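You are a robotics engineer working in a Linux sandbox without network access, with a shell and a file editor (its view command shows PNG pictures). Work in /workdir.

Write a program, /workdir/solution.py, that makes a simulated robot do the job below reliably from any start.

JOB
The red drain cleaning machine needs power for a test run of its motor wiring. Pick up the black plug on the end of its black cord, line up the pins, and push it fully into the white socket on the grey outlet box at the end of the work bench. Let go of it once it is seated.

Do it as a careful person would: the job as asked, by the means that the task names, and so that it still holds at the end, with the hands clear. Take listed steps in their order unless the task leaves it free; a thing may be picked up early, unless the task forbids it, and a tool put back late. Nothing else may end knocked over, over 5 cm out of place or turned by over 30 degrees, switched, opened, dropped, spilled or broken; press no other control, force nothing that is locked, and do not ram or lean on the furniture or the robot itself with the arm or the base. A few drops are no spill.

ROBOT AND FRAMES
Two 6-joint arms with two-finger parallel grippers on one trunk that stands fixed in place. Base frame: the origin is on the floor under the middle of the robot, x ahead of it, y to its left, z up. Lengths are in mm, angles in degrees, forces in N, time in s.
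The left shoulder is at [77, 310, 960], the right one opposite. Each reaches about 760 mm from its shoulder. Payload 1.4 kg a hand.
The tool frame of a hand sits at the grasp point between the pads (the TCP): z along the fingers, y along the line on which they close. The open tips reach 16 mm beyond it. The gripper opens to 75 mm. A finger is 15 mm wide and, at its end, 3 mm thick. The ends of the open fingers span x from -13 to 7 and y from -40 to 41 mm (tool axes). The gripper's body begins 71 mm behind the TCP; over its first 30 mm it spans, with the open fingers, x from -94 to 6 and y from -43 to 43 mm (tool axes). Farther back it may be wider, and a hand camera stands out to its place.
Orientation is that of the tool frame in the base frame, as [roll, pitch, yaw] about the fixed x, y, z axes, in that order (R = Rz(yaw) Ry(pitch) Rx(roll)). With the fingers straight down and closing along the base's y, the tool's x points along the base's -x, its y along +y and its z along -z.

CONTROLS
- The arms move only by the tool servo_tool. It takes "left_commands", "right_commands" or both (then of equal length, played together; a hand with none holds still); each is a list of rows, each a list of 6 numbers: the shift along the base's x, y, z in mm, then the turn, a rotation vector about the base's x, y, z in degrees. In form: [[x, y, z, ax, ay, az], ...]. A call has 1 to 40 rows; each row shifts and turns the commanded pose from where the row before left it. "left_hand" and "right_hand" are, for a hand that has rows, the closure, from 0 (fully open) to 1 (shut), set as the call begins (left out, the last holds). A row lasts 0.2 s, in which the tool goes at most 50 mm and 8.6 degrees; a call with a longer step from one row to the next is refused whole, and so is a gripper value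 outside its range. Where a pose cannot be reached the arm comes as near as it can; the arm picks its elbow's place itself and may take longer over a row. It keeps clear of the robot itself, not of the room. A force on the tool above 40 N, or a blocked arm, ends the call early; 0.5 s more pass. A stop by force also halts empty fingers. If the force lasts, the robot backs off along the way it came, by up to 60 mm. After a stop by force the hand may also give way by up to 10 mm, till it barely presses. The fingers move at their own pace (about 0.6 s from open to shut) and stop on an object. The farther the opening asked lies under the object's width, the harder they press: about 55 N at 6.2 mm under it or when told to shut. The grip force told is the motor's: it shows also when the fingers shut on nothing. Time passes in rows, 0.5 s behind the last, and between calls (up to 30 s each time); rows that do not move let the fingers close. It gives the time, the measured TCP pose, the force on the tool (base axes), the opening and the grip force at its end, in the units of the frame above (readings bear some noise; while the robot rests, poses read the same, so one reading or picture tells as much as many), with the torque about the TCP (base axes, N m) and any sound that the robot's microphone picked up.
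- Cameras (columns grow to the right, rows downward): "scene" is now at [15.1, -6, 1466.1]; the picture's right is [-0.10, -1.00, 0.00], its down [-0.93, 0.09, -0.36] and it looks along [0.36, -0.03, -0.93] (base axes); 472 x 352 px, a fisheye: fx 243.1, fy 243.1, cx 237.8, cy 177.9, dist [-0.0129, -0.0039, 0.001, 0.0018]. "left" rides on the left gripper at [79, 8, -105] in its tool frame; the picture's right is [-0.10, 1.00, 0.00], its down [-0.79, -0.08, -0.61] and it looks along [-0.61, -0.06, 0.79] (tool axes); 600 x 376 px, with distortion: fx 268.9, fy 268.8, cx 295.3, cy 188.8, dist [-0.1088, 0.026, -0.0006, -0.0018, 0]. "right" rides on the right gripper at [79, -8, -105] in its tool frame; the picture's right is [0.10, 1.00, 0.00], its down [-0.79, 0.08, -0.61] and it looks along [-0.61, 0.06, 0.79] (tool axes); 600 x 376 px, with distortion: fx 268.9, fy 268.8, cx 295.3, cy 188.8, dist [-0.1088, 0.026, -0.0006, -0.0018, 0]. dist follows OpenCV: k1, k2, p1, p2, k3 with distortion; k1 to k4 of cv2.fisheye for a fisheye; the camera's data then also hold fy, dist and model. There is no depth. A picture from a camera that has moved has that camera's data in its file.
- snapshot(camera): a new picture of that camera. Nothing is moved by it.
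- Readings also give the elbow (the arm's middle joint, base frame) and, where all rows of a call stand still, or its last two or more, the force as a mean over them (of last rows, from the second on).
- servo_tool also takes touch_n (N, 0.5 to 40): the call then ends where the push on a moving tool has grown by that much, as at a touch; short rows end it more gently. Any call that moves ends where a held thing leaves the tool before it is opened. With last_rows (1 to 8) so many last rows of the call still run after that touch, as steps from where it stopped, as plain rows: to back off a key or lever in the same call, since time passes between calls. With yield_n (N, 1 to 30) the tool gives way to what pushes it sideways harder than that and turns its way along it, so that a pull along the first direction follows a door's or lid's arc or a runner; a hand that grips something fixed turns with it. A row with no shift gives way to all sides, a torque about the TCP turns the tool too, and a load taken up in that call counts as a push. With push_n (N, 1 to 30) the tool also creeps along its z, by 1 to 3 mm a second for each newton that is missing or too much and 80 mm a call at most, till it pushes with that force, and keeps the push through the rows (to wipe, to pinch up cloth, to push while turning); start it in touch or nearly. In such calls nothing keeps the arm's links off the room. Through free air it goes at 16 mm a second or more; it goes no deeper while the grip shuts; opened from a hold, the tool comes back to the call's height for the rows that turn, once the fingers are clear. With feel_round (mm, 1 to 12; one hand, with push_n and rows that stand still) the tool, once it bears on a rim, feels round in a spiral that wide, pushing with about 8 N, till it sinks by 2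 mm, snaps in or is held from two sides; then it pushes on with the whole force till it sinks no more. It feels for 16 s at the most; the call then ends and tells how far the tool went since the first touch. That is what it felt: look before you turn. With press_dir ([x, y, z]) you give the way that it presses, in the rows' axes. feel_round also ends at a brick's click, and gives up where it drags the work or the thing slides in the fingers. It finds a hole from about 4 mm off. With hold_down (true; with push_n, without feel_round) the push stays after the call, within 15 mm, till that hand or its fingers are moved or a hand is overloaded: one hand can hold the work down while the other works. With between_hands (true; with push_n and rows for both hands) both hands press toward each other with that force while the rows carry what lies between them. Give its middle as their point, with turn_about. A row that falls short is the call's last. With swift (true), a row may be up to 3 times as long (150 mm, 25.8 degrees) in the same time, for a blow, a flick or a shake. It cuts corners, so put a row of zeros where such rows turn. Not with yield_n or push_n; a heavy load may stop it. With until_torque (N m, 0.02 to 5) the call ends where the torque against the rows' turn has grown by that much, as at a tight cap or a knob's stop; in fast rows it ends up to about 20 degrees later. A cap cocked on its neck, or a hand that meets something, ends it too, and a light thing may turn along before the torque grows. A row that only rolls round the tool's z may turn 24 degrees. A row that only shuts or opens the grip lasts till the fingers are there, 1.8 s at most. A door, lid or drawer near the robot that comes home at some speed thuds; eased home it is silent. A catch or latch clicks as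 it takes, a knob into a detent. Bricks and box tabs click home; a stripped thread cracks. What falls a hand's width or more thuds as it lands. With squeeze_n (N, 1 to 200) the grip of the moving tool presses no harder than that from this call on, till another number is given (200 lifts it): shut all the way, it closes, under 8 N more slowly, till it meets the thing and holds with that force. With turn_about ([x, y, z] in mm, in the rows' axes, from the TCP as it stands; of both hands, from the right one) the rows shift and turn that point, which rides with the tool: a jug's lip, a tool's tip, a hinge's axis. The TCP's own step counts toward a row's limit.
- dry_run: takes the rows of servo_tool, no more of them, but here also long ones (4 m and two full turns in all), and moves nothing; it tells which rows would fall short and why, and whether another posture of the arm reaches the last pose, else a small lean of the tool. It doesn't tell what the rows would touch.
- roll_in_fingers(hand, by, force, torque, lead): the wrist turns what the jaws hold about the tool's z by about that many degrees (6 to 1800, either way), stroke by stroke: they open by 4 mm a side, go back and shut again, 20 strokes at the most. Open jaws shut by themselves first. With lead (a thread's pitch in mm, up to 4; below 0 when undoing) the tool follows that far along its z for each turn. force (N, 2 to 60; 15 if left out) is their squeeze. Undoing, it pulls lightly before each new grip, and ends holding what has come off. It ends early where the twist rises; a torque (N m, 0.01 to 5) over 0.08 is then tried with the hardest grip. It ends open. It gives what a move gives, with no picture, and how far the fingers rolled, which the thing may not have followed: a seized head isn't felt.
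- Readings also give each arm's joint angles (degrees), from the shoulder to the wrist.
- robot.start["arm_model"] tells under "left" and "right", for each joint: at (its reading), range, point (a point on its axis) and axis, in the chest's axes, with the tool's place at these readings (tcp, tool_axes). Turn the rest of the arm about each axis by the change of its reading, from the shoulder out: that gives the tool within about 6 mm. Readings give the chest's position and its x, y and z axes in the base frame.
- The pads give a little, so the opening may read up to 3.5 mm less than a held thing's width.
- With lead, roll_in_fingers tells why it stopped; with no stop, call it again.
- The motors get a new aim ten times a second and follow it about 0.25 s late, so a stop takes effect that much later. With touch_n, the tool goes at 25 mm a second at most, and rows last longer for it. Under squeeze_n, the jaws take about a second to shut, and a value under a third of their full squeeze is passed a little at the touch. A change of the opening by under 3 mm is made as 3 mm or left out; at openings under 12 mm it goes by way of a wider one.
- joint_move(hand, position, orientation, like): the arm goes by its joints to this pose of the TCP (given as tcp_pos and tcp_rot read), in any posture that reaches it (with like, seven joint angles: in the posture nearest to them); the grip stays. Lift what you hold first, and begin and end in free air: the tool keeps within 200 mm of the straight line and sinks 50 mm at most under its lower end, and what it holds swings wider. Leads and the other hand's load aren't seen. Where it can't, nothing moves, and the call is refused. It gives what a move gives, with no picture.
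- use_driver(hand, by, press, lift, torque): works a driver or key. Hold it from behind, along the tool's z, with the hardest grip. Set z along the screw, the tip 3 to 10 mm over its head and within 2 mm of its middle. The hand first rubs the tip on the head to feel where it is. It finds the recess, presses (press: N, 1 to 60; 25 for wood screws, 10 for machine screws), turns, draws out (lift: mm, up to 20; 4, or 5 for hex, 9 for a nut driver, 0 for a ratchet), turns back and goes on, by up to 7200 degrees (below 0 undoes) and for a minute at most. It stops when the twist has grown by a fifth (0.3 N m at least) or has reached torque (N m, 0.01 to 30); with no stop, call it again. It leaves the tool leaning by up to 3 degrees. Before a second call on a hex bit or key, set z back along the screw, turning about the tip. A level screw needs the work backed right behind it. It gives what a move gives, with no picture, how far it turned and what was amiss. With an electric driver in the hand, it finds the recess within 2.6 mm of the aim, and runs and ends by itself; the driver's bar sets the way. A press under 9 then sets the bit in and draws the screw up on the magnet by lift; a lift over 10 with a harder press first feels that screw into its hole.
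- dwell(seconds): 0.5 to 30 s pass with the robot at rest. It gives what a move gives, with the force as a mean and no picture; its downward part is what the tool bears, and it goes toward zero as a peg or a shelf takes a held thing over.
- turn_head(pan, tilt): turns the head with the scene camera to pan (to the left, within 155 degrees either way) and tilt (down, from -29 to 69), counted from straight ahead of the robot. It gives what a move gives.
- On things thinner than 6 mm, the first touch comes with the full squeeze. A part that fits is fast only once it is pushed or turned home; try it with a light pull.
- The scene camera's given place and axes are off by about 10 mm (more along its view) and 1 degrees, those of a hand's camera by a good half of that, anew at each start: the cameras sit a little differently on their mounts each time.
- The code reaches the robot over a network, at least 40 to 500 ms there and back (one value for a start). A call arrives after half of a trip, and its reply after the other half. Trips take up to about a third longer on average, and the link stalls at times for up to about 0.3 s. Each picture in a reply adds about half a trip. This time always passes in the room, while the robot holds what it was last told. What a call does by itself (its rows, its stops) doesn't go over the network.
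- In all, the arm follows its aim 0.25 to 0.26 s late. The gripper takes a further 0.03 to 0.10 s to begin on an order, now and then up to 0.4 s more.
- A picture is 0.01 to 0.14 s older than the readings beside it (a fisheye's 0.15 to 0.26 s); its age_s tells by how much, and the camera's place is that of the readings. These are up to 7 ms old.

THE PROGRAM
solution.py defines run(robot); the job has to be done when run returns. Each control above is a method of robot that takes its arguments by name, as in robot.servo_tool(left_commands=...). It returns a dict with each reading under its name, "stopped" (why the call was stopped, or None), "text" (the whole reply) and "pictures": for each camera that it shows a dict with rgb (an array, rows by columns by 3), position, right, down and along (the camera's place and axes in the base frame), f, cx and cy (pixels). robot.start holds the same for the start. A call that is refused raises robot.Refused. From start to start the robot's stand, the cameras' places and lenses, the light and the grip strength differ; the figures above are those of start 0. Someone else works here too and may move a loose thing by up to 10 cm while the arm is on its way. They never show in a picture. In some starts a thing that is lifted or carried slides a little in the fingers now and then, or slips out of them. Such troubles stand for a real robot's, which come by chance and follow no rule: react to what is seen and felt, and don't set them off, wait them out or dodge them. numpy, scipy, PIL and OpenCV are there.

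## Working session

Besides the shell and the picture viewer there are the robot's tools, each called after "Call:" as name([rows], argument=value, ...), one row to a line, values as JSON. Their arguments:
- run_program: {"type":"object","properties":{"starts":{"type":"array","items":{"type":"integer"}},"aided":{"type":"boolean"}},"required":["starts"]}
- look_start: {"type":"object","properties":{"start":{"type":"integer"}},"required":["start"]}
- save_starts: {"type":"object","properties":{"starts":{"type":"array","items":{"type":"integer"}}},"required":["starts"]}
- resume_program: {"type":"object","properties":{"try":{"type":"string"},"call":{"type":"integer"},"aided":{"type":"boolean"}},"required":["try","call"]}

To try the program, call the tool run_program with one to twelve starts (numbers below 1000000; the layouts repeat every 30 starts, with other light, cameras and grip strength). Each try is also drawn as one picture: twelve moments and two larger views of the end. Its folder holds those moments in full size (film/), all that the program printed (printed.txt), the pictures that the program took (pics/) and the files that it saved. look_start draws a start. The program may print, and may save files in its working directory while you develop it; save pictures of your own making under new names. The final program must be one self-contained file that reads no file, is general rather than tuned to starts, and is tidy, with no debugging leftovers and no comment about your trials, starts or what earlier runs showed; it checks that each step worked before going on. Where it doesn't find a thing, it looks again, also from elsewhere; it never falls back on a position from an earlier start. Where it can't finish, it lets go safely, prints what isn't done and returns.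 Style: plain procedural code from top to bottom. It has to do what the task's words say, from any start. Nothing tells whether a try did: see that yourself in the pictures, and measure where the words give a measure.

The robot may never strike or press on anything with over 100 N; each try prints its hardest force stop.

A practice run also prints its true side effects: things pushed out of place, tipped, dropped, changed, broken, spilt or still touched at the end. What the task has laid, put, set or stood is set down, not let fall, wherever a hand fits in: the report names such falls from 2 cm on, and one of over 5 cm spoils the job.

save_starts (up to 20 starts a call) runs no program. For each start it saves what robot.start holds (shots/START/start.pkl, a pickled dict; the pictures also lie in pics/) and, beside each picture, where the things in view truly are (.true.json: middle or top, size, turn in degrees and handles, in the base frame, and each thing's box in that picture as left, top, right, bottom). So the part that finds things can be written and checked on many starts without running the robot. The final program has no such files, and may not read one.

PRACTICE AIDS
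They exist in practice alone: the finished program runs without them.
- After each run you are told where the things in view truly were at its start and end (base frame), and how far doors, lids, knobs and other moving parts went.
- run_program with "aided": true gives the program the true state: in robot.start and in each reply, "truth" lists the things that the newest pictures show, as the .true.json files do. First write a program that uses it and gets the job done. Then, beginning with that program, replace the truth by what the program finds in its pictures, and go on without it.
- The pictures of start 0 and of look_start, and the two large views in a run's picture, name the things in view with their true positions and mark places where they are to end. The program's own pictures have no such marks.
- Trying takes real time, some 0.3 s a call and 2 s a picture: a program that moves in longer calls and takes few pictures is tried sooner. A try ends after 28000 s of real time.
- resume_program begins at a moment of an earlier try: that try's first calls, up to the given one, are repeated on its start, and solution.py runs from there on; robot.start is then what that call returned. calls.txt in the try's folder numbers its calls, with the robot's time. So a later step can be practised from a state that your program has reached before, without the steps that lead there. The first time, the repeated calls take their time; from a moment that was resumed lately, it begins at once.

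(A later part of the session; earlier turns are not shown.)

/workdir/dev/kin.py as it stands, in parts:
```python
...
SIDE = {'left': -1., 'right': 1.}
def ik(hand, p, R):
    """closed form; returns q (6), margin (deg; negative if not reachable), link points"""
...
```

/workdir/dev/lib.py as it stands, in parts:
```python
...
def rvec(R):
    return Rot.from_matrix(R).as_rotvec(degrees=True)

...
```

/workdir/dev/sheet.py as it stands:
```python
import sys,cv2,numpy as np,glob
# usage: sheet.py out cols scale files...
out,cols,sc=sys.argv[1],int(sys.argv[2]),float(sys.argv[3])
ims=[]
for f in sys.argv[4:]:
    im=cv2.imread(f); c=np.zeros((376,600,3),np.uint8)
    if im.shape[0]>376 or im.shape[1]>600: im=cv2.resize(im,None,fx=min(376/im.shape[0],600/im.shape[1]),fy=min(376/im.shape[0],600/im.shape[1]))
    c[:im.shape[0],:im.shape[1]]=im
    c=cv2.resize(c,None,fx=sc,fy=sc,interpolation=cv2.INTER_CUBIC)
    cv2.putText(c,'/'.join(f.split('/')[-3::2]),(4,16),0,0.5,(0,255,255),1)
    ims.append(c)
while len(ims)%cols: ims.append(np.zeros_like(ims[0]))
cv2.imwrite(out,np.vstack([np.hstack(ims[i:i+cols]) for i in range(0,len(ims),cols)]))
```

Call:
run_program(starts=[2], aided=true)

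```text
start 2: the program ran to its end; ended at 134 s after 111 calls; force stops 0; side effects: none; picture: runs/011_start2/film.png
truly, at the start (base frame, mm): machine plug middle [570.0, 82.0, 772.0], turned 135.0 degrees; bench outlet middle [514.0, -129.0, 806.0], turned -135.0 degrees; outlet test button middle [534.0, -149.0, 808.0], slid to -0.0 (shut 0.0, open 2.0); outlet reset button middle [545.0, -160.0, 808.0], slid to -0.0 (shut 0.0, open 2.0)
truly, at the end (base frame, mm): machine plug middle [570.0, 82.0, 772.0], turned 135.0 degrees; bench outlet middle [514.0, -129.0, 806.0], turned -135.0 degrees; outlet test button middle [534.0, -149.0, 808.0], slid to -0.0 (shut 0.0, open 2.0); outlet reset button middle [545.0, -160.0, 808.0], slid to -0.0 (shut 0.0, open 2.0); new motor cord locknut middle [709.0, -106.0, 859.0], turned to 0.0 degrees (shut 0.0, open 3.0); new motor box cover middle [730.0, -52.0, 862.0], turned -135.0 degrees; new motor pulley middle [715.0, -226.0, 835.0], turned to 0.0 degrees (shut 0.0, open 360.0); new motor hose barb middle [766.0, -27.0, 801.0], turned to -0.0 degrees (shut 0.0, open 3.0); new motor middle [794.0, -121.0, 838.0], turned -135.0 degrees; spanner middle [902.0, 11.0, 764.0], turned -51.0 degrees; machine cord middle [755.0, 236.0, 846.0]
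truly, parts that move: outlet test button slides from 0 (shut) to 2 (open) mm: -0 at the start, -0 to -0 on the way, -0 at the end; outlet reset button slides from 0 (shut) to 2 (open) mm: -0 at the start, -0 to -0 on the way, -0 at the end; new motor pulley turns from 0 (shut) to 360 (open) degrees: 0 at the start, 0 to 0 on the way, 0 at the end; new motor direction switch turns from -24 (shut) to 24 (open) degrees: -0 at the start, -0 to -0 on the way, -0 at the end; new motor hose barb turns from 0 (shut) to 3 (open) degrees: -0 at the start, -0 to -0 on the way, -0 at the end; new motor cord locknut turns from 0 (shut) to 3 (open) degrees: 0 at the start, 0 to 0 on the way, 0 at the end
0. -130.  881.] margin 37 err [-1.9  1.3 -7. ] [ 0.4  0.7 -0. ] None [-1.8, 1.9, -1.5] 75.0
GO left [ 522. -124.  878.] margin 33 err [-0.8 -1.5  8.5] [-0.3 -1.1 -0.1] None [-4.4, 3.5, 0.6] 75.0
GO left [ 525. -121.  878.] margin 38 err [-1.7 -1.2 -0. ] [0.2 0.4 0.1] None [0.1, -0.8, 0.2] 75.0
GO left [ 506. -127.  879.] margin 41 err [-0.9  1.4 -9.5] [0.7 0.9 0.3] None [3.5, -3.6, -1.5] 75.0
GO left [ 511. -136.  886.] margin 35 err [ 0.9 -0.7  9.5] [-0.3 -0.9 -0.2] None [-3.2, 3.1, 0.4] 75.0
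GO left [ 524. -121.  880.] margin 40 err [ 0.1 -0.6  3.2] [ 0.4 -0.5 -0.2] None [1.7, -1.4, 0.7] 75.0
GO left [ 520. -133.  887.] margin 36 err [0.3 1.7 5.6] [-0.2 -0.3 -0.1] None [-1.9, 4.3, 1.3] 75.0
GO left [ 514. -117.  877.] margin 42 err [ -4.1  -0.8 -11.8] [ 1.   1.2 -0. ] None [3.3, -4.1, -1.7] 75.0
GO left [ 506. -125.  879.] margin 40 err [ -1.2   3.4 -11.4] [ 1.   0.5 -0.2] None [1.8, -2.0, -2.1] 75.0
GO left [ 512. -120.  873.] margin 42 err [-1.3 -0.4 -4.7] [ 0.7  0.3 -0.3] None [3.2, -3.7, -0.4] 75.0
GO left [ 515. -133.  868.] margin 38 err [1.4 1.6 9. ] [-0.2 -0.6  0.2] None [-4.0, 5.3, 1.5] 75.0
GO left [ 513. -135.  881.] margin 38 err [-0.1  1.2 -4.2] [0.  0.8 0.1] None [2.4, -0.7, -0.1] 75.0
GO left [ 500. -127.  873.] margin 43 err [ 1.   0.1 -7.9] [0.3 0.9 0.3] None [4.8, -3.2, -1.5] 75.0
GO left [ 518. -134.  885.] margin 30 err [-1.4 -1.7  7.8] [-0.6 -0.5 -0.3] None [-1.8, 1.0, 0.2] 75.0
GO left [ 519. -124.  876.] margin 40 err [ -3.    0.4 -12. ] [1.1 1.2 0.3] None [2.6, -2.9, -1.9] 75.0
GO left [ 505. -127.  873.] margin 45 err [-0.2  1.3 -8.2] [0.6 0.7 0. ] None [4.3, -5.0, -1.6] 75.0
GO left [ 516. -121.  876.] margin 34 err [-1.5 -3.4 10.1] [-0.6 -1.  -0.5] None [-5.9, 5.5, 0.1] 75.0
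GO left [ 500. -122.  878.] margin 43 err [ -1.7   3.9 -13.8] [1.2 1.3 0.2] None [4.5, -3.9, -2.2] 75.0
GO left [ 516. -131.  865.] margin 38 err [-1.4  0.9  8.8] [-0.5 -0.2 -0.3] None [-4.8, 4.1, 0.7] 75.0
GO left [ 512. -128.  871.] margin 39 err [-1.9 -1.4 -0. ] [ 0.1 -0.1  0.3] None [2.4, -3.0, -0.7] 75.0
GO left [ 516. -130.  869.] margin 40 err [-1.2 -1.8  5.3] [ 0.3 -0.6 -0.3] None [0.7, -0.8, 1.0] 75.0
GO left [ 511. -130.  887.] margin 36 err [ -1.7   3.6 -12.6] [0.9 1.2 0.5] None [1.6, -1.2, -1.5] 75.0
GO left [ 524. -123.  882.] margin 33 err [-1.7 -4.1 10.7] [-0.6 -1.  -0.8] None [0.7, -2.3, 1.4] 75.0
GO left [ 518. -130.  867.] margin 38 err [1.4 1.3 6.8] [-0.4  0.1  0.5] None [0.6, -0.8, 1.2] 75.0
[ 519.1 -128.6  874. ] [518.7, -128.7, 873.3]
```

```bash
cd /workdir; cat > /tmp/k.py <<'EOF'
for f in ('lib','kin','cam'): exec(open(f'dev/{f}.py').read())
import matplotlib
EOF
python3 /tmp/k.py 2>&1 | tail -1; cat > /tmp/k.py <<'EOF'
for f in ('lib','kin','cam'): exec(open(f'dev/{f}.py').read())
np.set_printoptions(precision=2,suppress=True,linewidth=200)
log=pickle.load(open('runs/011_start2/log.pkl','rb'))
pq=None
for h,p,R,(pm,Rm),q,f in log:
    if h!='left': continue
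    qc=ik(h,p,R)[0]; qm=ik(h,pm,Rm)[0]
    if pq is not None: print((pm-p).round(1),'dcmd',qc-pc,'dmeas',qm-pq,'off',qc-qm)
    pq,pc=qm,qc
EOF
python3 /tmp/k.py | head -75; python3 dev/sheet.py pics/a.png 4 0.8 $(ls runs/011_start2/pics/*.png | grep -v 000_ | head -20)
```

```text
ModuleNotFoundError: No module named 'matplotlib'
[-0.4 -0.4  6.8] dcmd [ 62.56  49.74 -51.57 -22.01  39.71  46.41] dmeas [ 62.31  49.6  -51.98 -22.23  39.07  45.56] off [-0.02  0.72 -0.16  0.14  0.14  0.14]
[ 0.7 -1.3 10.4] dcmd [ 0.    2.65  6.95 -9.6   0.    0.  ] dmeas [ 0.01  2.68  5.98 -8.57  0.09  0.06] off [-0.04  0.69  0.8  -0.89  0.05  0.08]
[ 0.1 -1.3  8. ] dcmd [ 0.    2.44  2.79 -5.22  0.    0.  ] dmeas [ 0.05  2.51  2.99 -5.2   0.05  0.02] off [-0.08  0.61  0.6  -0.91  0.    0.06]
[-0.1 -2.  10. ] dcmd [ 0.    1.93  1.34 -3.27  0.    0.  ] dmeas [ 0.07  1.65  1.51 -3.36  0.05  0.05] off [-0.15  0.89  0.43 -0.83 -0.05  0.01]
[ -4.5   3.3 -18.1] dcmd [ 0.   -2.8  -2.17  4.97  0.    0.  ] dmeas [-0.12 -0.69 -1.01  4.2  -0.16 -0.08] off [-0.04 -1.22 -0.72 -0.06  0.11  0.09]
[ -3.1   2.2 -12.2] dcmd [ 0.   -0.25 -0.27  0.52  0.    0.  ] dmeas [ 0.01 -0.76 -0.21  0.16  0.09  0.03] off [-0.05 -0.72 -0.78  0.3   0.02  0.07]
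[ -2.4   1.7 -12.1] dcmd [ 0.   -0.24 -0.28  0.52  0.    0.  ] dmeas [-0.01 -0.12 -0.46  0.48 -0.01 -0.01] off [-0.03 -0.84 -0.59  0.34  0.03  0.07]
[ -2.4   1.5 -13.2] dcmd [ 0.   -0.24 -0.29  0.53  0.    0.  ] dmeas [ 0.02 -0.08 -0.38  0.56  0.02  0.01] off [-0.05 -1.   -0.5   0.3   0.02  0.06]
[ -2.2   1.2 -10.9] dcmd [ 0.   -0.23 -0.3   0.53  0.    0.  ] dmeas [ 0.01 -0.41 -0.47  0.77  0.    0.01] off [-0.06 -0.83 -0.33  0.06  0.01  0.06]
[ -1.8   1.2 -12.1] dcmd [ 0.   -0.23 -0.31  0.53  0.    0.  ] dmeas [-0.03 -0.08 -0.29  0.37 -0.02 -0.02] off [-0.03 -0.98 -0.34  0.22  0.04  0.07]
[ -2.3   1.4 -12.9] dcmd [ 0.   -0.22 -0.32  0.54  0.    0.  ] dmeas [ 0.02 -0.24 -0.16  0.5   0.02  0.01] off [-0.05 -0.96 -0.5   0.26  0.02  0.06]
[ -1.8   0.9 -12.3] dcmd [ 0.   -0.22 -0.33  0.54  0.    0.  ] dmeas [ 0.   -0.16 -0.5   0.56 -0.    0.  ] off [-0.05 -1.01 -0.33  0.24  0.02  0.06]
[-1.9  0.8 -9.5] dcmd [ 0.    0.22  0.33 -0.54  0.    0.  ] dmeas [ 0.02  0.01  0.02 -0.04  0.01  0.01] off [-0.07 -0.81 -0.03 -0.26  0.    0.05]
[-1.1  0.4 -5.7] dcmd [ 0.    0.22  0.32 -0.54  0.    0.  ] dmeas [-0.03  0.04 -0.13 -0.12 -0.03 -0.01] off [-0.04 -0.63  0.41 -0.69  0.03  0.06]
[-0.3 -0.1 -2.2] dcmd [ 0.    0.23  0.31 -0.53  0.    0.  ] dmeas [-0.02 -0.02  0.2  -0.58 -0.03 -0.  ] off [-0.01 -0.38  0.52 -0.64  0.06  0.06]
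[-0.6 -0.1 -0.9] dcmd [ 0.    0.23  0.3  -0.53  0.    0.  ] dmeas [ 0.02  0.03  0.42 -0.55  0.02  0.02] off [-0.04 -0.18  0.39 -0.62  0.04  0.05]
[-0.5 -0.3  1.4] dcmd [ 0.    0.24  0.29 -0.53  0.    0.  ] dmeas [ 0.02  0.01  0.3  -0.51  0.03 -0.04] off [-0.05  0.05  0.38 -0.64  0.02  0.09]
[ 0.  -0.7  4.6] dcmd [ 0.    0.24  0.28 -0.52  0.    0.  ] dmeas [-0.01 -0.01  0.18 -0.47 -0.01  0.  ] off [-0.05  0.31  0.48 -0.68  0.03  0.09]
[ 0.2 -0.9  6.9] dcmd [ 0.    0.25  0.27 -0.52  0.    0.  ] dmeas [-0.    0.03  0.26 -0.49 -0.    0.01] off [-0.04  0.53  0.48 -0.71  0.03  0.08]
[-0.3 -0.7  8.2] dcmd [ 0.    0.26  0.26 -0.51  0.    0.  ] dmeas [ 0.02 -0.02  0.52 -0.6   0.02  0.01] off [-0.07  0.81  0.22 -0.62  0.02  0.07]
[-0.3 -0.7  5.3] dcmd [ 0.   -0.26 -0.26  0.51  0.    0.  ] dmeas [ 0.   -0.01 -0.01  0.02  0.    0.  ] off [-0.07  0.56 -0.03 -0.13  0.02  0.07]
[-0.3 -0.7  5.3] dcmd [0. 0. 0. 0. 0. 0.] dmeas [0. 0. 0. 0. 0. 0.] off [-0.07  0.56 -0.03 -0.13  0.02  0.07]
[-0.8  0.4  5.8] dcmd [ 0.01  0.7  -1.28  0.58  0.01  0.01] dmeas [-0.04  0.34 -0.67  0.23 -0.04 -0.02] off [-0.01  0.91 -0.63  0.22  0.06  0.09]
[-0.3 -0.6  6.6] dcmd [ 0.01  0.71 -1.3   0.59  0.01  0.01] dmeas [ 0.05  0.79 -1.49  0.5   0.04  0.04] off [-0.05  0.83 -0.45  0.32  0.03  0.06]
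[-1.1  0.1  6.1] dcmd [ 0.01  0.72 -1.33  0.61  0.01  0.01] dmeas [ 0.02  0.58 -1.01  0.53  0.02  0.01] off [-0.06  0.98 -0.77  0.39  0.03  0.06]
[-0.5 -0.2  6.8] dcmd [ 0.01  0.73 -1.36  0.62  0.01  0.01] dmeas [-0.01  0.82 -1.68  0.86 -0.01 -0.01] off [-0.04  0.89 -0.44  0.16  0.05  0.08]
[-0.6 -0.1  6.6] dcmd [ 0.01  0.75 -1.39  0.64  0.01  0.01] dmeas [ 0.01  0.72 -1.27  0.56  0.01  0.01] off [-0.04  0.92 -0.56  0.24  0.05  0.08]
[ 0.1 -0.4  6.7] dcmd [ 0.01  0.76 -1.42  0.66  0.01  0.01] dmeas [-0.02  0.93 -1.74  0.81 -0.01 -0.01] off [-0.01  0.75 -0.24  0.09  0.07  0.09]
[-0.3 -0.2  7.1] dcmd [ 0.01  0.78 -1.46  0.68  0.01  0.01] dmeas [ 0.02  0.57 -1.09  0.41  0.02  0.02] off [-0.02  0.96 -0.61  0.35  0.06  0.08]
[ 0.2 -1.   4.1] dcmd [-0.01 -0.78  1.46 -0.68 -0.01 -0.01] dmeas [ 0.02 -0.09  0.59 -0.1   0.02 -0.  ] off [-0.05  0.27  0.26 -0.23  0.03  0.08]
[-1.1  0.8 -5.4] dcmd [-0.01 -0.76  1.42 -0.66 -0.01 -0.01] dmeas [-0.06  0.02  1.44 -0.36 -0.04 -0.01] off [-0.   -0.51  0.23 -0.52  0.06  0.08]
[-1.5  0.5 -8.2] dcmd [-0.01 -0.75  1.39 -0.64 -0.01 -0.01] dmeas [ 0.05 -0.33  1.   -0.27  0.05  0.02] off [-0.06 -0.93  0.62 -0.89  0.01  0.06]
[-1.1  0.2 -8.8] dcmd [-0.01 -0.73  1.36 -0.62 -0.01 -0.01] dmeas [-0.02 -0.61  1.35 -0.84 -0.02 -0.01] off [-0.06 -1.06  0.63 -0.68  0.01  0.06]
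[-1.3  0.4 -9. ] dcmd [-0.01 -0.72  1.33 -0.61 -0.01 -0.01] dmeas [-0.01 -0.8   1.54 -0.73 -0.01 -0.01] off [-0.05 -0.98  0.42 -0.55  0.02  0.06]
[-1.7  0.  -8.5] dcmd [-0.01 -0.71  1.3  -0.59 -0.01 -0.01] dmeas [ 0.05 -0.75  1.27 -0.52  0.04  0.03] off [-0.12 -0.93  0.46 -0.62 -0.04  0.02]
[-1.6  0.6 -8.7] dcmd [-0.01 -0.7   1.28 -0.58 -0.01 -0.01] dmeas [-0.07 -0.71  1.28 -0.47 -0.05 -0.04] off [-0.06 -0.93  0.45 -0.73  0.01  0.06]
[-1.5  0.6 -7.9] dcmd [-0.01 -0.69  1.25 -0.57 -0.01 -0.01] dmeas [-0.02 -0.78  1.31 -0.63 -0.02 -0.01] off [-0.05 -0.83  0.4  -0.67  0.01  0.06]
[-2.8  3.2 -8.1] dcmd [ 0.01  0.69 -1.25  0.57  0.01  0.01] dmeas [-0.08  0.07 -0.08  0.01  0.02  0.01] off [ 0.04 -0.22 -0.77 -0.11  0.01  0.05]
[-2.7  2.1 -7. ] dcmd [0. 0. 0. 0. 0. 0.] dmeas [ 0.06  0.   -0.13 -0.07 -0.04 -0.02] off [-0.02 -0.22 -0.64 -0.04  0.05  0.07]
[-4.   0.8 -6.6] dcmd [-0.33  0.03 -0.05  0.03 -0.27 -0.19] dmeas [-0.11 -0.03 -0.05  0.07 -0.   -0.  ] off [-0.25 -0.17 -0.64 -0.08 -0.22 -0.12]
[-2.9 -0.  -4.5] dcmd [-0.33  0.03 -0.06  0.03 -0.27 -0.19] dmeas [-0.32  0.02 -0.33  0.01 -0.12 -0.  ] off [-0.26 -0.16 -0.37 -0.06 -0.37 -0.31]
[-3.   0.  -4.1] dcmd [-0.33  0.03 -0.07  0.04 -0.27 -0.19] dmeas [-0.35 -0.06  0.09 -0.12 -0.31 -0.14] off [-0.25 -0.06 -0.53  0.1  -0.34 -0.35]
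[-3.4 -0.8 -4.1] dcmd [-0.33  0.04 -0.07  0.04 -0.27 -0.19] dmeas [-0.23  0.09 -0.17  0.08 -0.19 -0.14] off [-0.34 -0.11 -0.44  0.06 -0.42 -0.41]
[-3.1 -0.2 -3.7] dcmd [-0.33  0.04 -0.08  0.05 -0.27 -0.19] dmeas [-0.4  -0.04 -0.03  0.08 -0.33 -0.23] off [-0.28 -0.03 -0.48  0.03 -0.37 -0.37]
[-2.7 -0.6 -2.8] dcmd [-0.33  0.05 -0.09  0.05 -0.27 -0.19] dmeas [-0.31  0.05 -0.24  0.09 -0.17 -0.12] off [-0.3  -0.03 -0.34 -0.02 -0.47 -0.44]
[-2.9 -0.7 -2.4] dcmd [-0.33  0.05 -0.1   0.06 -0.27 -0.19] dmeas [-0.31 -0.05  0.07 -0.11 -0.26 -0.17] off [-0.33  0.07 -0.5   0.15 -0.49 -0.46]
[-1.6  0.5 -2.4] dcmd [ 0.33 -0.05  0.1  -0.06  0.27  0.19] dmeas [ 0.11  0.   -0.   -0.    0.01  0.01] off [-0.11  0.02 -0.4   0.09 -0.22 -0.28]
[-0.6  1.2 -2.1] dcmd [ 0.33 -0.05  0.09 -0.05  0.27  0.19] dmeas [ 0.16  0.   -0.08  0.08 -0.04 -0.03] off [ 0.07 -0.03 -0.24 -0.04  0.08 -0.06]
[ 0.1  1.6 -2.1] dcmd [ 0.33 -0.04  0.08 -0.05  0.27  0.19] dmeas [ 0.23  0.02 -0.03  0.01  0.13  0.02] off [ 0.17 -0.09 -0.13 -0.09  0.23  0.11]
[-0.4  0.8 -2. ] dcmd [ 0.33 -0.04  0.07 -0.04  0.27  0.19] dmeas [ 0.43 -0.01 -0.    0.    0.31  0.08] off [ 0.07 -0.12 -0.05 -0.14  0.19  0.23]
[-0.2  0.8 -1.9] dcmd [ 0.33 -0.03  0.07 -0.04  0.27  0.19] dmeas [ 0.32 -0.01 -0.    0.01  0.2   0.07] off [ 0.08 -0.14  0.02 -0.18  0.27  0.35]
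[ 0.5  1.4 -1.9] dcmd [ 0.33 -0.03  0.06 -0.03  0.27  0.19] dmeas [ 0.23 -0.01  0.01 -0.01  0.19  0.13] off [ 0.19 -0.17  0.06 -0.21  0.35  0.41]
[ 0.1  0.6 -1.9] dcmd [ 0.33 -0.03  0.05 -0.03  0.27  0.19] dmeas [ 0.43  0.03 -0.05  0.01  0.35  0.25] off [ 0.1  -0.22  0.16 -0.25  0.28  0.35]
[ 0.6  1.  -1.9] dcmd [ 0.33 -0.02  0.04 -0.02  0.27  0.19] dmeas [ 0.28 -0.    0.01 -0.01  0.31  0.22] off [ 0.15 -0.24  0.2  -0.26  0.24  0.32]
[-0.5  0.1 -1.7] dcmd [-0.33  0.02 -0.04  0.02 -0.27 -0.19] dmeas [-0.15 -0.04  0.02  0.02 -0.04 -0.03] off [-0.03 -0.18  0.13 -0.25  0.01  0.16]
[ 0.   1.2 -4.8] dcmd [ 0.29 -0.29 -0.06 -0.13  1.07 -0.07] dmeas [ 0.15  0.   -0.02 -0.2   0.96 -0.02] off [ 0.11 -0.47  0.1  -0.18  0.12  0.11]
[-2.2 -1.9 -1.5] dcmd [-1.53  0.31  2.53 -4.34 -2.47  0.05] dmeas [-1.08  0.03  2.33 -4.02 -2.03  0.12] off [-0.35 -0.19  0.29 -0.49 -0.32  0.04]
[ 0.3  1.5 -8.1] dcmd [ 2.27 -1.89  3.8  -1.3   1.73  0.53] dmeas [ 1.79 -1.09  3.41 -0.95  1.36  0.47] off [ 0.12 -1.    0.68 -0.84  0.05  0.1 ]
[-2.8 -2.7  4. ] dcmd [-1.05  1.67 -6.21  6.59  1.35 -1.99] dmeas [-0.57  0.03 -4.91  5.2   1.53 -1.54] off [-0.36  0.64 -0.62  0.56 -0.13 -0.35]
[-0.4 -1.   9.3] dcmd [-0.5   0.8   0.99 -3.94 -2.14  1.83] dmeas [-0.65  0.57 -0.01 -2.47 -1.91  1.07] off [-0.21  0.88  0.39 -0.92 -0.36  0.41]
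[ 1.7  2.1 -1.2] dcmd [ 1.3  -0.98 -0.7   3.92  1.75  0.11] dmeas [ 0.84 -0.1   0.05  2.53  1.29  0.23] off [ 0.25 -0.01 -0.36  0.47  0.1   0.29]
[-1.9  1.3 -7. ] dcmd [ 0.83 -0.41 -0.15 -0.04  3.57 -0.62] dmeas [ 1.07  0.02 -0.21  0.51  3.54 -0.2 ] off [ 0.01 -0.44 -0.31 -0.07  0.13 -0.13]
[-0.8 -1.5  8.5] dcmd [-2.44  1.89 -3.48  2.63 -4.21  2.87] dmeas [-2.14  0.4  -3.21  2.06 -3.62  2.42] off [-0.29  1.06 -0.58  0.5  -0.45  0.32]
[-1.7 -1.2 -0. ] dcmd [-0.75 -1.21  3.88 -5.16 -1.9  -1.95] dmeas [-0.83 -0.07  2.84 -3.83 -2.19 -1.4 ] off [-0.21 -0.08  0.47 -0.83 -0.16 -0.23]
[-0.9  1.4 -9.5] dcmd [ 2.28 -1.99  2.97 -0.26  2.13 -2.56] dmeas [ 2.06 -1.12  3.17 -0.62  2.15 -2.48] off [ 0.01 -0.96  0.28 -0.48 -0.18 -0.31]
[ 0.9 -0.7  9.5] dcmd [-0.23  1.88 -5.55  4.04 -1.33  2.56] dmeas [-0.17  0.07 -5.41  3.72 -1.38  1.86] off [-0.05  0.85  0.13 -0.16 -0.13  0.39]
[ 0.1 -0.6  3.2] dcmd [-2.24 -0.61  4.27 -5.72 -1.57  0.9 ] dmeas [-2.12  0.02  4.06 -5.4  -1.36  0.77] off [-0.17  0.22  0.34 -0.47 -0.35  0.52]
[0.3 1.7 5.6] dcmd [ 1.73  0.61 -2.98  2.5   2.72 -0.26] dmeas [ 1.41  0.02 -2.28  2.16  2.19  0.06] off [ 0.16  0.8  -0.35 -0.14  0.18  0.2 ]
[ -4.1  -0.8 -11.8] dcmd [-1.43 -2.02  5.25 -2.11 -3.44 -2.9 ] dmeas [-0.9  -0.07  4.56 -1.49 -3.   -2.49] off [-0.37 -1.15  0.34 -0.76 -0.26 -0.2 ]
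[ -1.2   3.4 -11.4] dcmd [ 2.87  0.36 -2.35  3.5   7.21  1.98] dmeas [ 2.37 -0.06 -1.34  2.43  6.87  1.29] off [ 0.14 -0.73 -0.67  0.32  0.09  0.5 ]
[-1.3 -0.4 -4.7] dcmd [-1.98  0.17  1.91 -3.12 -4.29  0.94] dmeas [-1.69  0.    0.85 -2.28 -4.13  1.03] off [-0.16 -0.56  0.38 -0.52 -0.07  0.41]
[1.4 1.6 9. ] dcmd [ 0.6   2.74 -3.35  0.17 -0.11  1.12] dmeas [ 0.31  1.15 -2.9   0.1   0.    1.34] off [ 0.14  1.03 -0.07 -0.45 -0.18  0.19]
[-0.1  1.2 -4.2] dcmd [ 0.62 -1.52  0.41 -0.07  0.86 -1.11] dmeas [ 0.56 -0.09  0.22 -0.2   0.32 -0.52] off [ 0.2  -0.39  0.13 -0.32  0.36 -0.4 ]
[ 1.   0.1 -7.9] dcmd [ 0.34 -1.74  3.7   0.19  0.23 -0.85] dmeas [ 0.4  -0.92  2.93  0.41  0.45 -0.84] off [ 0.14 -1.21  0.9  -0.55  0.13 -0.42]
[-1.4 -1.7  7.8] dcmd [ -0.58   3.9  -11.14   8.88   0.54   0.74] dmeas [-0.28  1.76 -9.86  8.1   0.52  0.31] off [-0.16  0.93 -0.39  0.23  0.15  0.01]
```

View /workdir/pics/a.png

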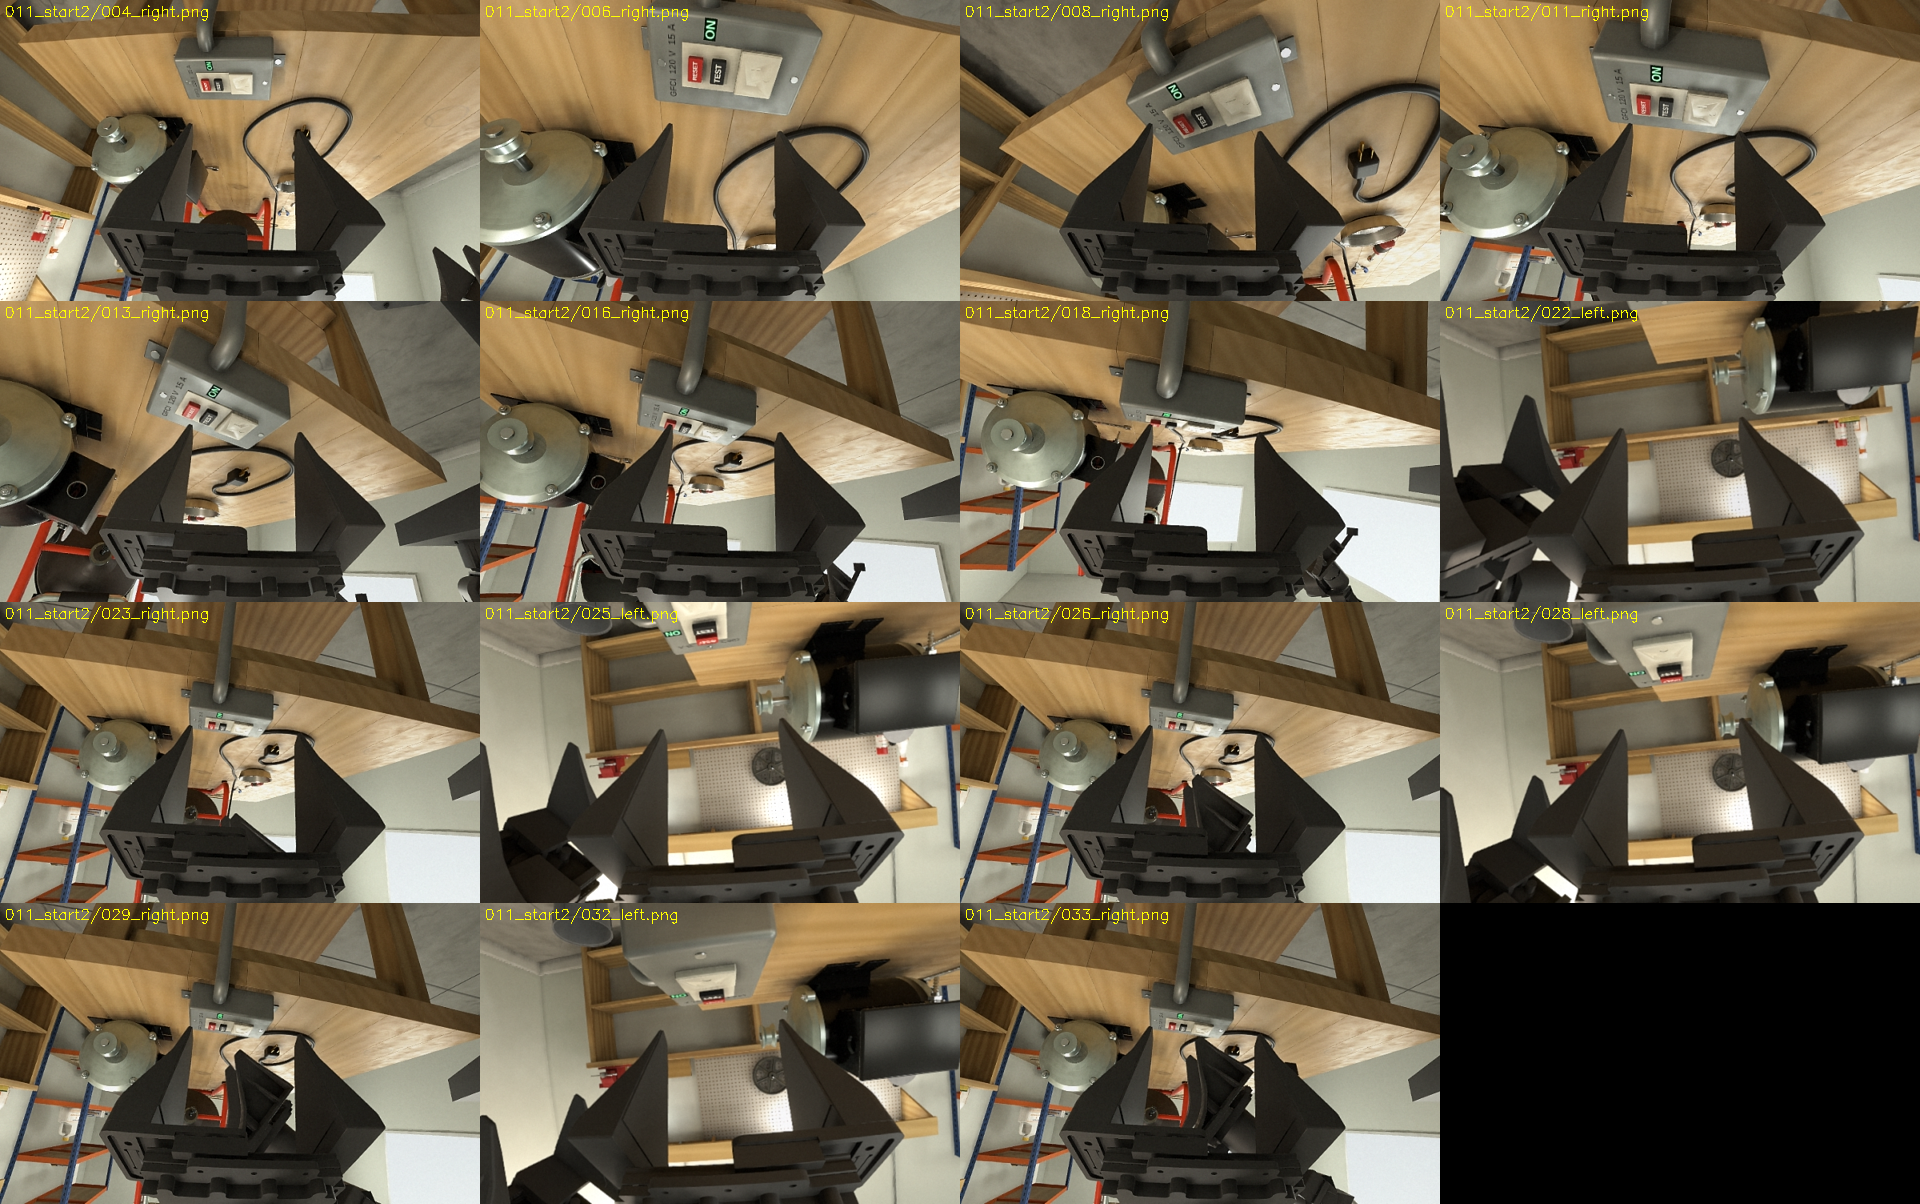

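```bash
cd /workdir; cat >> dev/kin.py <<'EOF'

def fk(hand, q):
    """TCP position, rotation and 6x6 Jacobian (mm, rad)."""
    s = SIDE[hand]
    up = np.array([0, 0, 1.])
    phi = np.radians(s*q[0]); u = np.array([np.cos(phi), np.sin(phi), 0]); n = np.cross(up, u)
    way = lambda a: np.sin(np.radians(a))*u+np.cos(np.radians(a))*up
    b = np.array([60., -300.*s, 960.])
    S = b+20*u; E = S+264*way(q[1]); J5 = E+245*way(q[1]+q[2])+60*way(q[1]+q[2]-90)
    l = way(q[1]+q[2]+q[3]); W = J5+74*l
    x0 = np.cross(n, l); a = np.radians(s*(90-q[4]))
    z = np.cos(a)*l+np.sin(a)*n
    r = np.radians(s*q[5]); x = np.cos(r)*x0+np.sin(r)*np.cross(z, x0)
    p = W+44*x+166.3*z
    J = np.array([[*np.cross(ax, p-pt), *ax] for pt, ax in ((b, s*up), (S, n), (E, n), (J5, n), (W, s*x0), (W, s*z))]).T
    return p, np.column_stack([x, np.cross(z, x), z]), J
EOF
cat > /tmp/k.py <<'EOF'
for f in ('lib','kin','cam'): exec(open(f'dev/{f}.py').read())
np.set_printoptions(precision=2,suppress=True,linewidth=200)
for h in SIDE:
    q=np.array([20,40,70,30,60,-40.]); p,R,J=fk(h,q); print(ik(h,p,R)[0])
    Jn=np.array([np.r_[(fk(h,q+1e-3*e)[0]-p),np.radians(rvec(fk(h,q+1e-3*e)[1]@R.T))]/np.radians(1e-3) for e in np.eye(6)]).T
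    print(abs(J-Jn).max())
log=pickle.load(open('runs/011_start2/log.pkl','rb'))
A=[];b=[]
for h,p,R,(pm,Rm),q,f in log[14:]:
    qc=ik(h,p,R)[0]; qm=ik(h,pm,Rm)[0]
    J=fk(h,qm)[2].copy(); J[:3]/=1000
    M=-np.linalg.inv(J.T)[:3]*np.radians(qc-qm)
    A.append(np.hstack([M,np.eye(3)]));b.append(f)
A=np.vstack(A);b=np.concatenate(b)
x=np.linalg.lstsq(A,b,rcond=None)[0];print(x,(A@x-b).std())
EOF
python3 /tmp/k.py
```

```text
[ 20.  40.  70.  30.  60. -40.]
0.004459796397039639
[ 20.  40.  70.  30.  60. -40.]
0.004459796397039639
[64.06 45.75 43.76 -6.03 -9.78 14.55  0.47 -0.25 -0.26] 1.34157481965134
```

```bash
cd /workdir; ls; ls dev runs; cat dev/lib.py dev/kin.py
```

```text
dev
pics
runs
shots
solution.py
start0
dev:
cam.py
coll.py
e1.py
e2.py
e3.py
e4.py
e5.py
e6.py
e7.py
kin.py
lib.py
sheet.py
vik.py

runs:
002_start1
004_start3
005_start1
006_start2
007_start0
008_start0
009_start0
010_start1
011_start2
import numpy as np, cv2, pickle
from scipy.spatial.transform import Rotation as Rot

def pose(rep, hand):
    return np.array(rep[hand+'_tcp_pos'], float), Rot.from_euler('xyz', rep[hand+'_tcp_rot'], degrees=True).as_matrix()

def unit(v):
    v = np.asarray(v, float); return v/np.linalg.norm(v)

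def frame(z, x):
    z = unit(z); x = np.asarray(x, float); x = unit(x - z*(x@z))
    return np.column_stack([x, np.cross(z, x), z])

def rows_to(p0, R0, p1, R1, step=35., turn=7.):
    d = np.asarray(p1)-p0
    w = Rot.from_matrix(R1@R0.T).as_rotvec(degrees=True)
    n = int(max(1, np.ceil(np.linalg.norm(d)/step), np.ceil(np.linalg.norm(w)/turn)))
    return [[*map(float, d/n), *map(float, w/n)] for _ in range(n)]

def tilt(az, t, sx=1):
    a = np.array([np.cos(np.radians(az)), np.sin(np.radians(az)), 0]); t = np.radians(t); dn = np.array([0, 0, -1.])
    return frame(np.cos(t)*dn+np.sin(t)*a, sx*(np.sin(t)*dn-np.cos(t)*a))

def rotv(v):
    return Rot.from_rotvec(np.asarray(v, float), degrees=True).as_matrix()

def rvec(R):
    return Rot.from_matrix(R).as_rotvec(degrees=True)

class Bot:
    def __init__(s, robot):
        s.r = robot; s.rep = robot.start; s.truth = {}
        s.cmd = {h: pose(s.rep, h) for h in ('left', 'right')}
        s.note(s.rep)
    def note(s, rep):
        for t in rep.get('truth', []) or []: s.truth[t['name']] = t
    def snap(s, c):
        rep = s.r.snapshot(camera=c); s.note(rep); return rep['pictures'][c]
    def servo(s, hand, rows, **kw):
        s.rep = s.r.servo_tool(**{hand+'_commands': rows}, **kw); s.note(s.rep); return s.rep
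    def go(s, hand, p, R, fix=0, step=35., turn=7., **kw):
        p = np.asarray(p, float)
        p0, R0 = s.cmd[hand]
        s.servo(hand, rows_to(p0, R0, p, R, step, turn)+[[0]*6], **kw)
        s.cmd[hand] = (p, R)
        for k in range(fix):
            if s.rep['stopped']: break
            p1, R1 = pose(s.rep, hand)
            if np.linalg.norm(p1-p) < 0.6: break
            c = s.cmd[hand]; n = (c[0]+p-p1, R@R1.T@c[1])
            s.servo(hand, rows_to(*c, *n)+[[0]*6]); s.cmd[hand] = n
        p1, R1 = pose(s.rep, hand)
        print('GO', hand, np.round(p), 'margin', round(ik(hand, p, R)[1]), 'err', np.round(p1-p, 1), np.round(rvec(R1@R.T), 1), s.rep['stopped'], s.rep[hand+'_wrist_force'], s.rep[hand+'_opening'])
        if s.rep['stopped']: s.cmd[hand] = (p1, R1)
    def grip(s, hand, c, n=5, **kw):
        s.servo(hand, [[0]*6]*n, **{hand+'_hand': c}, **kw)
        print('GRIP', hand, s.rep[hand+'_opening'], s.rep[hand+'_finger_force'], s.rep[hand+'_wrist_force'], s.rep['stopped'])

def cam_at(eye, look, xdir=(0, 0, -1)):
    a = unit(np.asarray(look, float)-eye); F = frame(a, xdir)
    R = F@rotv([0, 37.6, 0])
    return np.asarray(eye, float)-R@np.array([79, 0, -105.]), R
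LIM = np.array([[-148, 173], [-88, 118], [2, 175], [-88, 88], [2, 178], [-118, 118]], float)
SIDE = {'left': -1., 'right': 1.}
def ik(hand, p, R):
    """closed form; returns q (6), margin (deg; negative if not reachable), link points"""
    s = SIDE[hand]
    x, z = R[:, 0], R[:, 2]
    W = np.asarray(p, float) - 44.*x - 166.3*z
    b = np.array([60., -300.*s, 960.])
    phi = np.arctan2(W[1]-b[1], W[0]-b[0])
    u = np.array([np.cos(phi), np.sin(phi), 0]); n = np.array([-u[1], u[0], 0])
    l = unit(z-(z@n)*n)
    q6 = 90 - s*np.degrees(np.arcsin(np.clip(z@n, -1, 1)))
    x0 = np.cross(n, l)
    q7 = s*np.degrees(np.arctan2(np.cross(x0, x)@z, x0@x))
    J5 = W-74*l
    r, h = (J5-b)@u-20, J5[2]-b[2]
    d = np.hypot(r, h); L1, L2 = 264., np.hypot(245, 60); off = np.degrees(np.arctan2(60, 245))
    c = (d*d-L1*L1-L2*L2)/(2*L1*L2)
    e = np.arccos(np.clip(c, -1, 1))
    q2 = np.degrees(np.arctan2(r, h)-np.arctan2(L2*np.sin(e), L1+L2*np.cos(e)))
    q4 = np.degrees(e)+off
    q5 = (np.degrees(np.arctan2(l@u, l[2]))-q2-q4+180) % 360-180
    q = np.array([s*np.degrees(phi), q2, q4, q5, q6, q7])
    m = min((q-LIM[:, 0]).min(), (LIM[:, 1]-q).min(), (L1+L2-d)*0.5)
    E = b+u*(20+L1*np.sin(np.radians(q2)))+[0, 0, L1*np.cos(np.radians(q2))]
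    return q, m, (E, J5, W, L1+L2-d)

def fk(hand, q):
    """TCP position, rotation and 6x6 Jacobian (mm, rad)."""
    s = SIDE[hand]
    up = np.array([0, 0, 1.])
    phi = np.radians(s*q[0]); u = np.array([np.cos(phi), np.sin(phi), 0]); n = np.cross(up, u)
    way = lambda a: np.sin(np.radians(a))*u+np.cos(np.radians(a))*up
    b = np.array([60., -300.*s, 960.])
    S = b+20*u; E = S+264*way(q[1]); J5 = E+245*way(q[1]+q[2])+60*way(q[1]+q[2]-90)
    l = way(q[1]+q[2]+q[3]); W = J5+74*l
    x0 = np.cross(n, l); a = np.radians(s*(90-q[4]))
    z = np.cos(a)*l+np.sin(a)*n
    r = np.radians(s*q[5]); x = np.cos(r)*x0+np.sin(r)*np.cross(z, x0)
    p = W+44*x+166.3*z
    J = np.array([[*np.cross(ax, p-pt), *ax] for pt, ax in ((b, s*up), (S, n), (E, n), (J5, n), (W, s*x0), (W, s*z))]).T
    return p, np.column_stack([x, np.cross(z, x), z]), J
```

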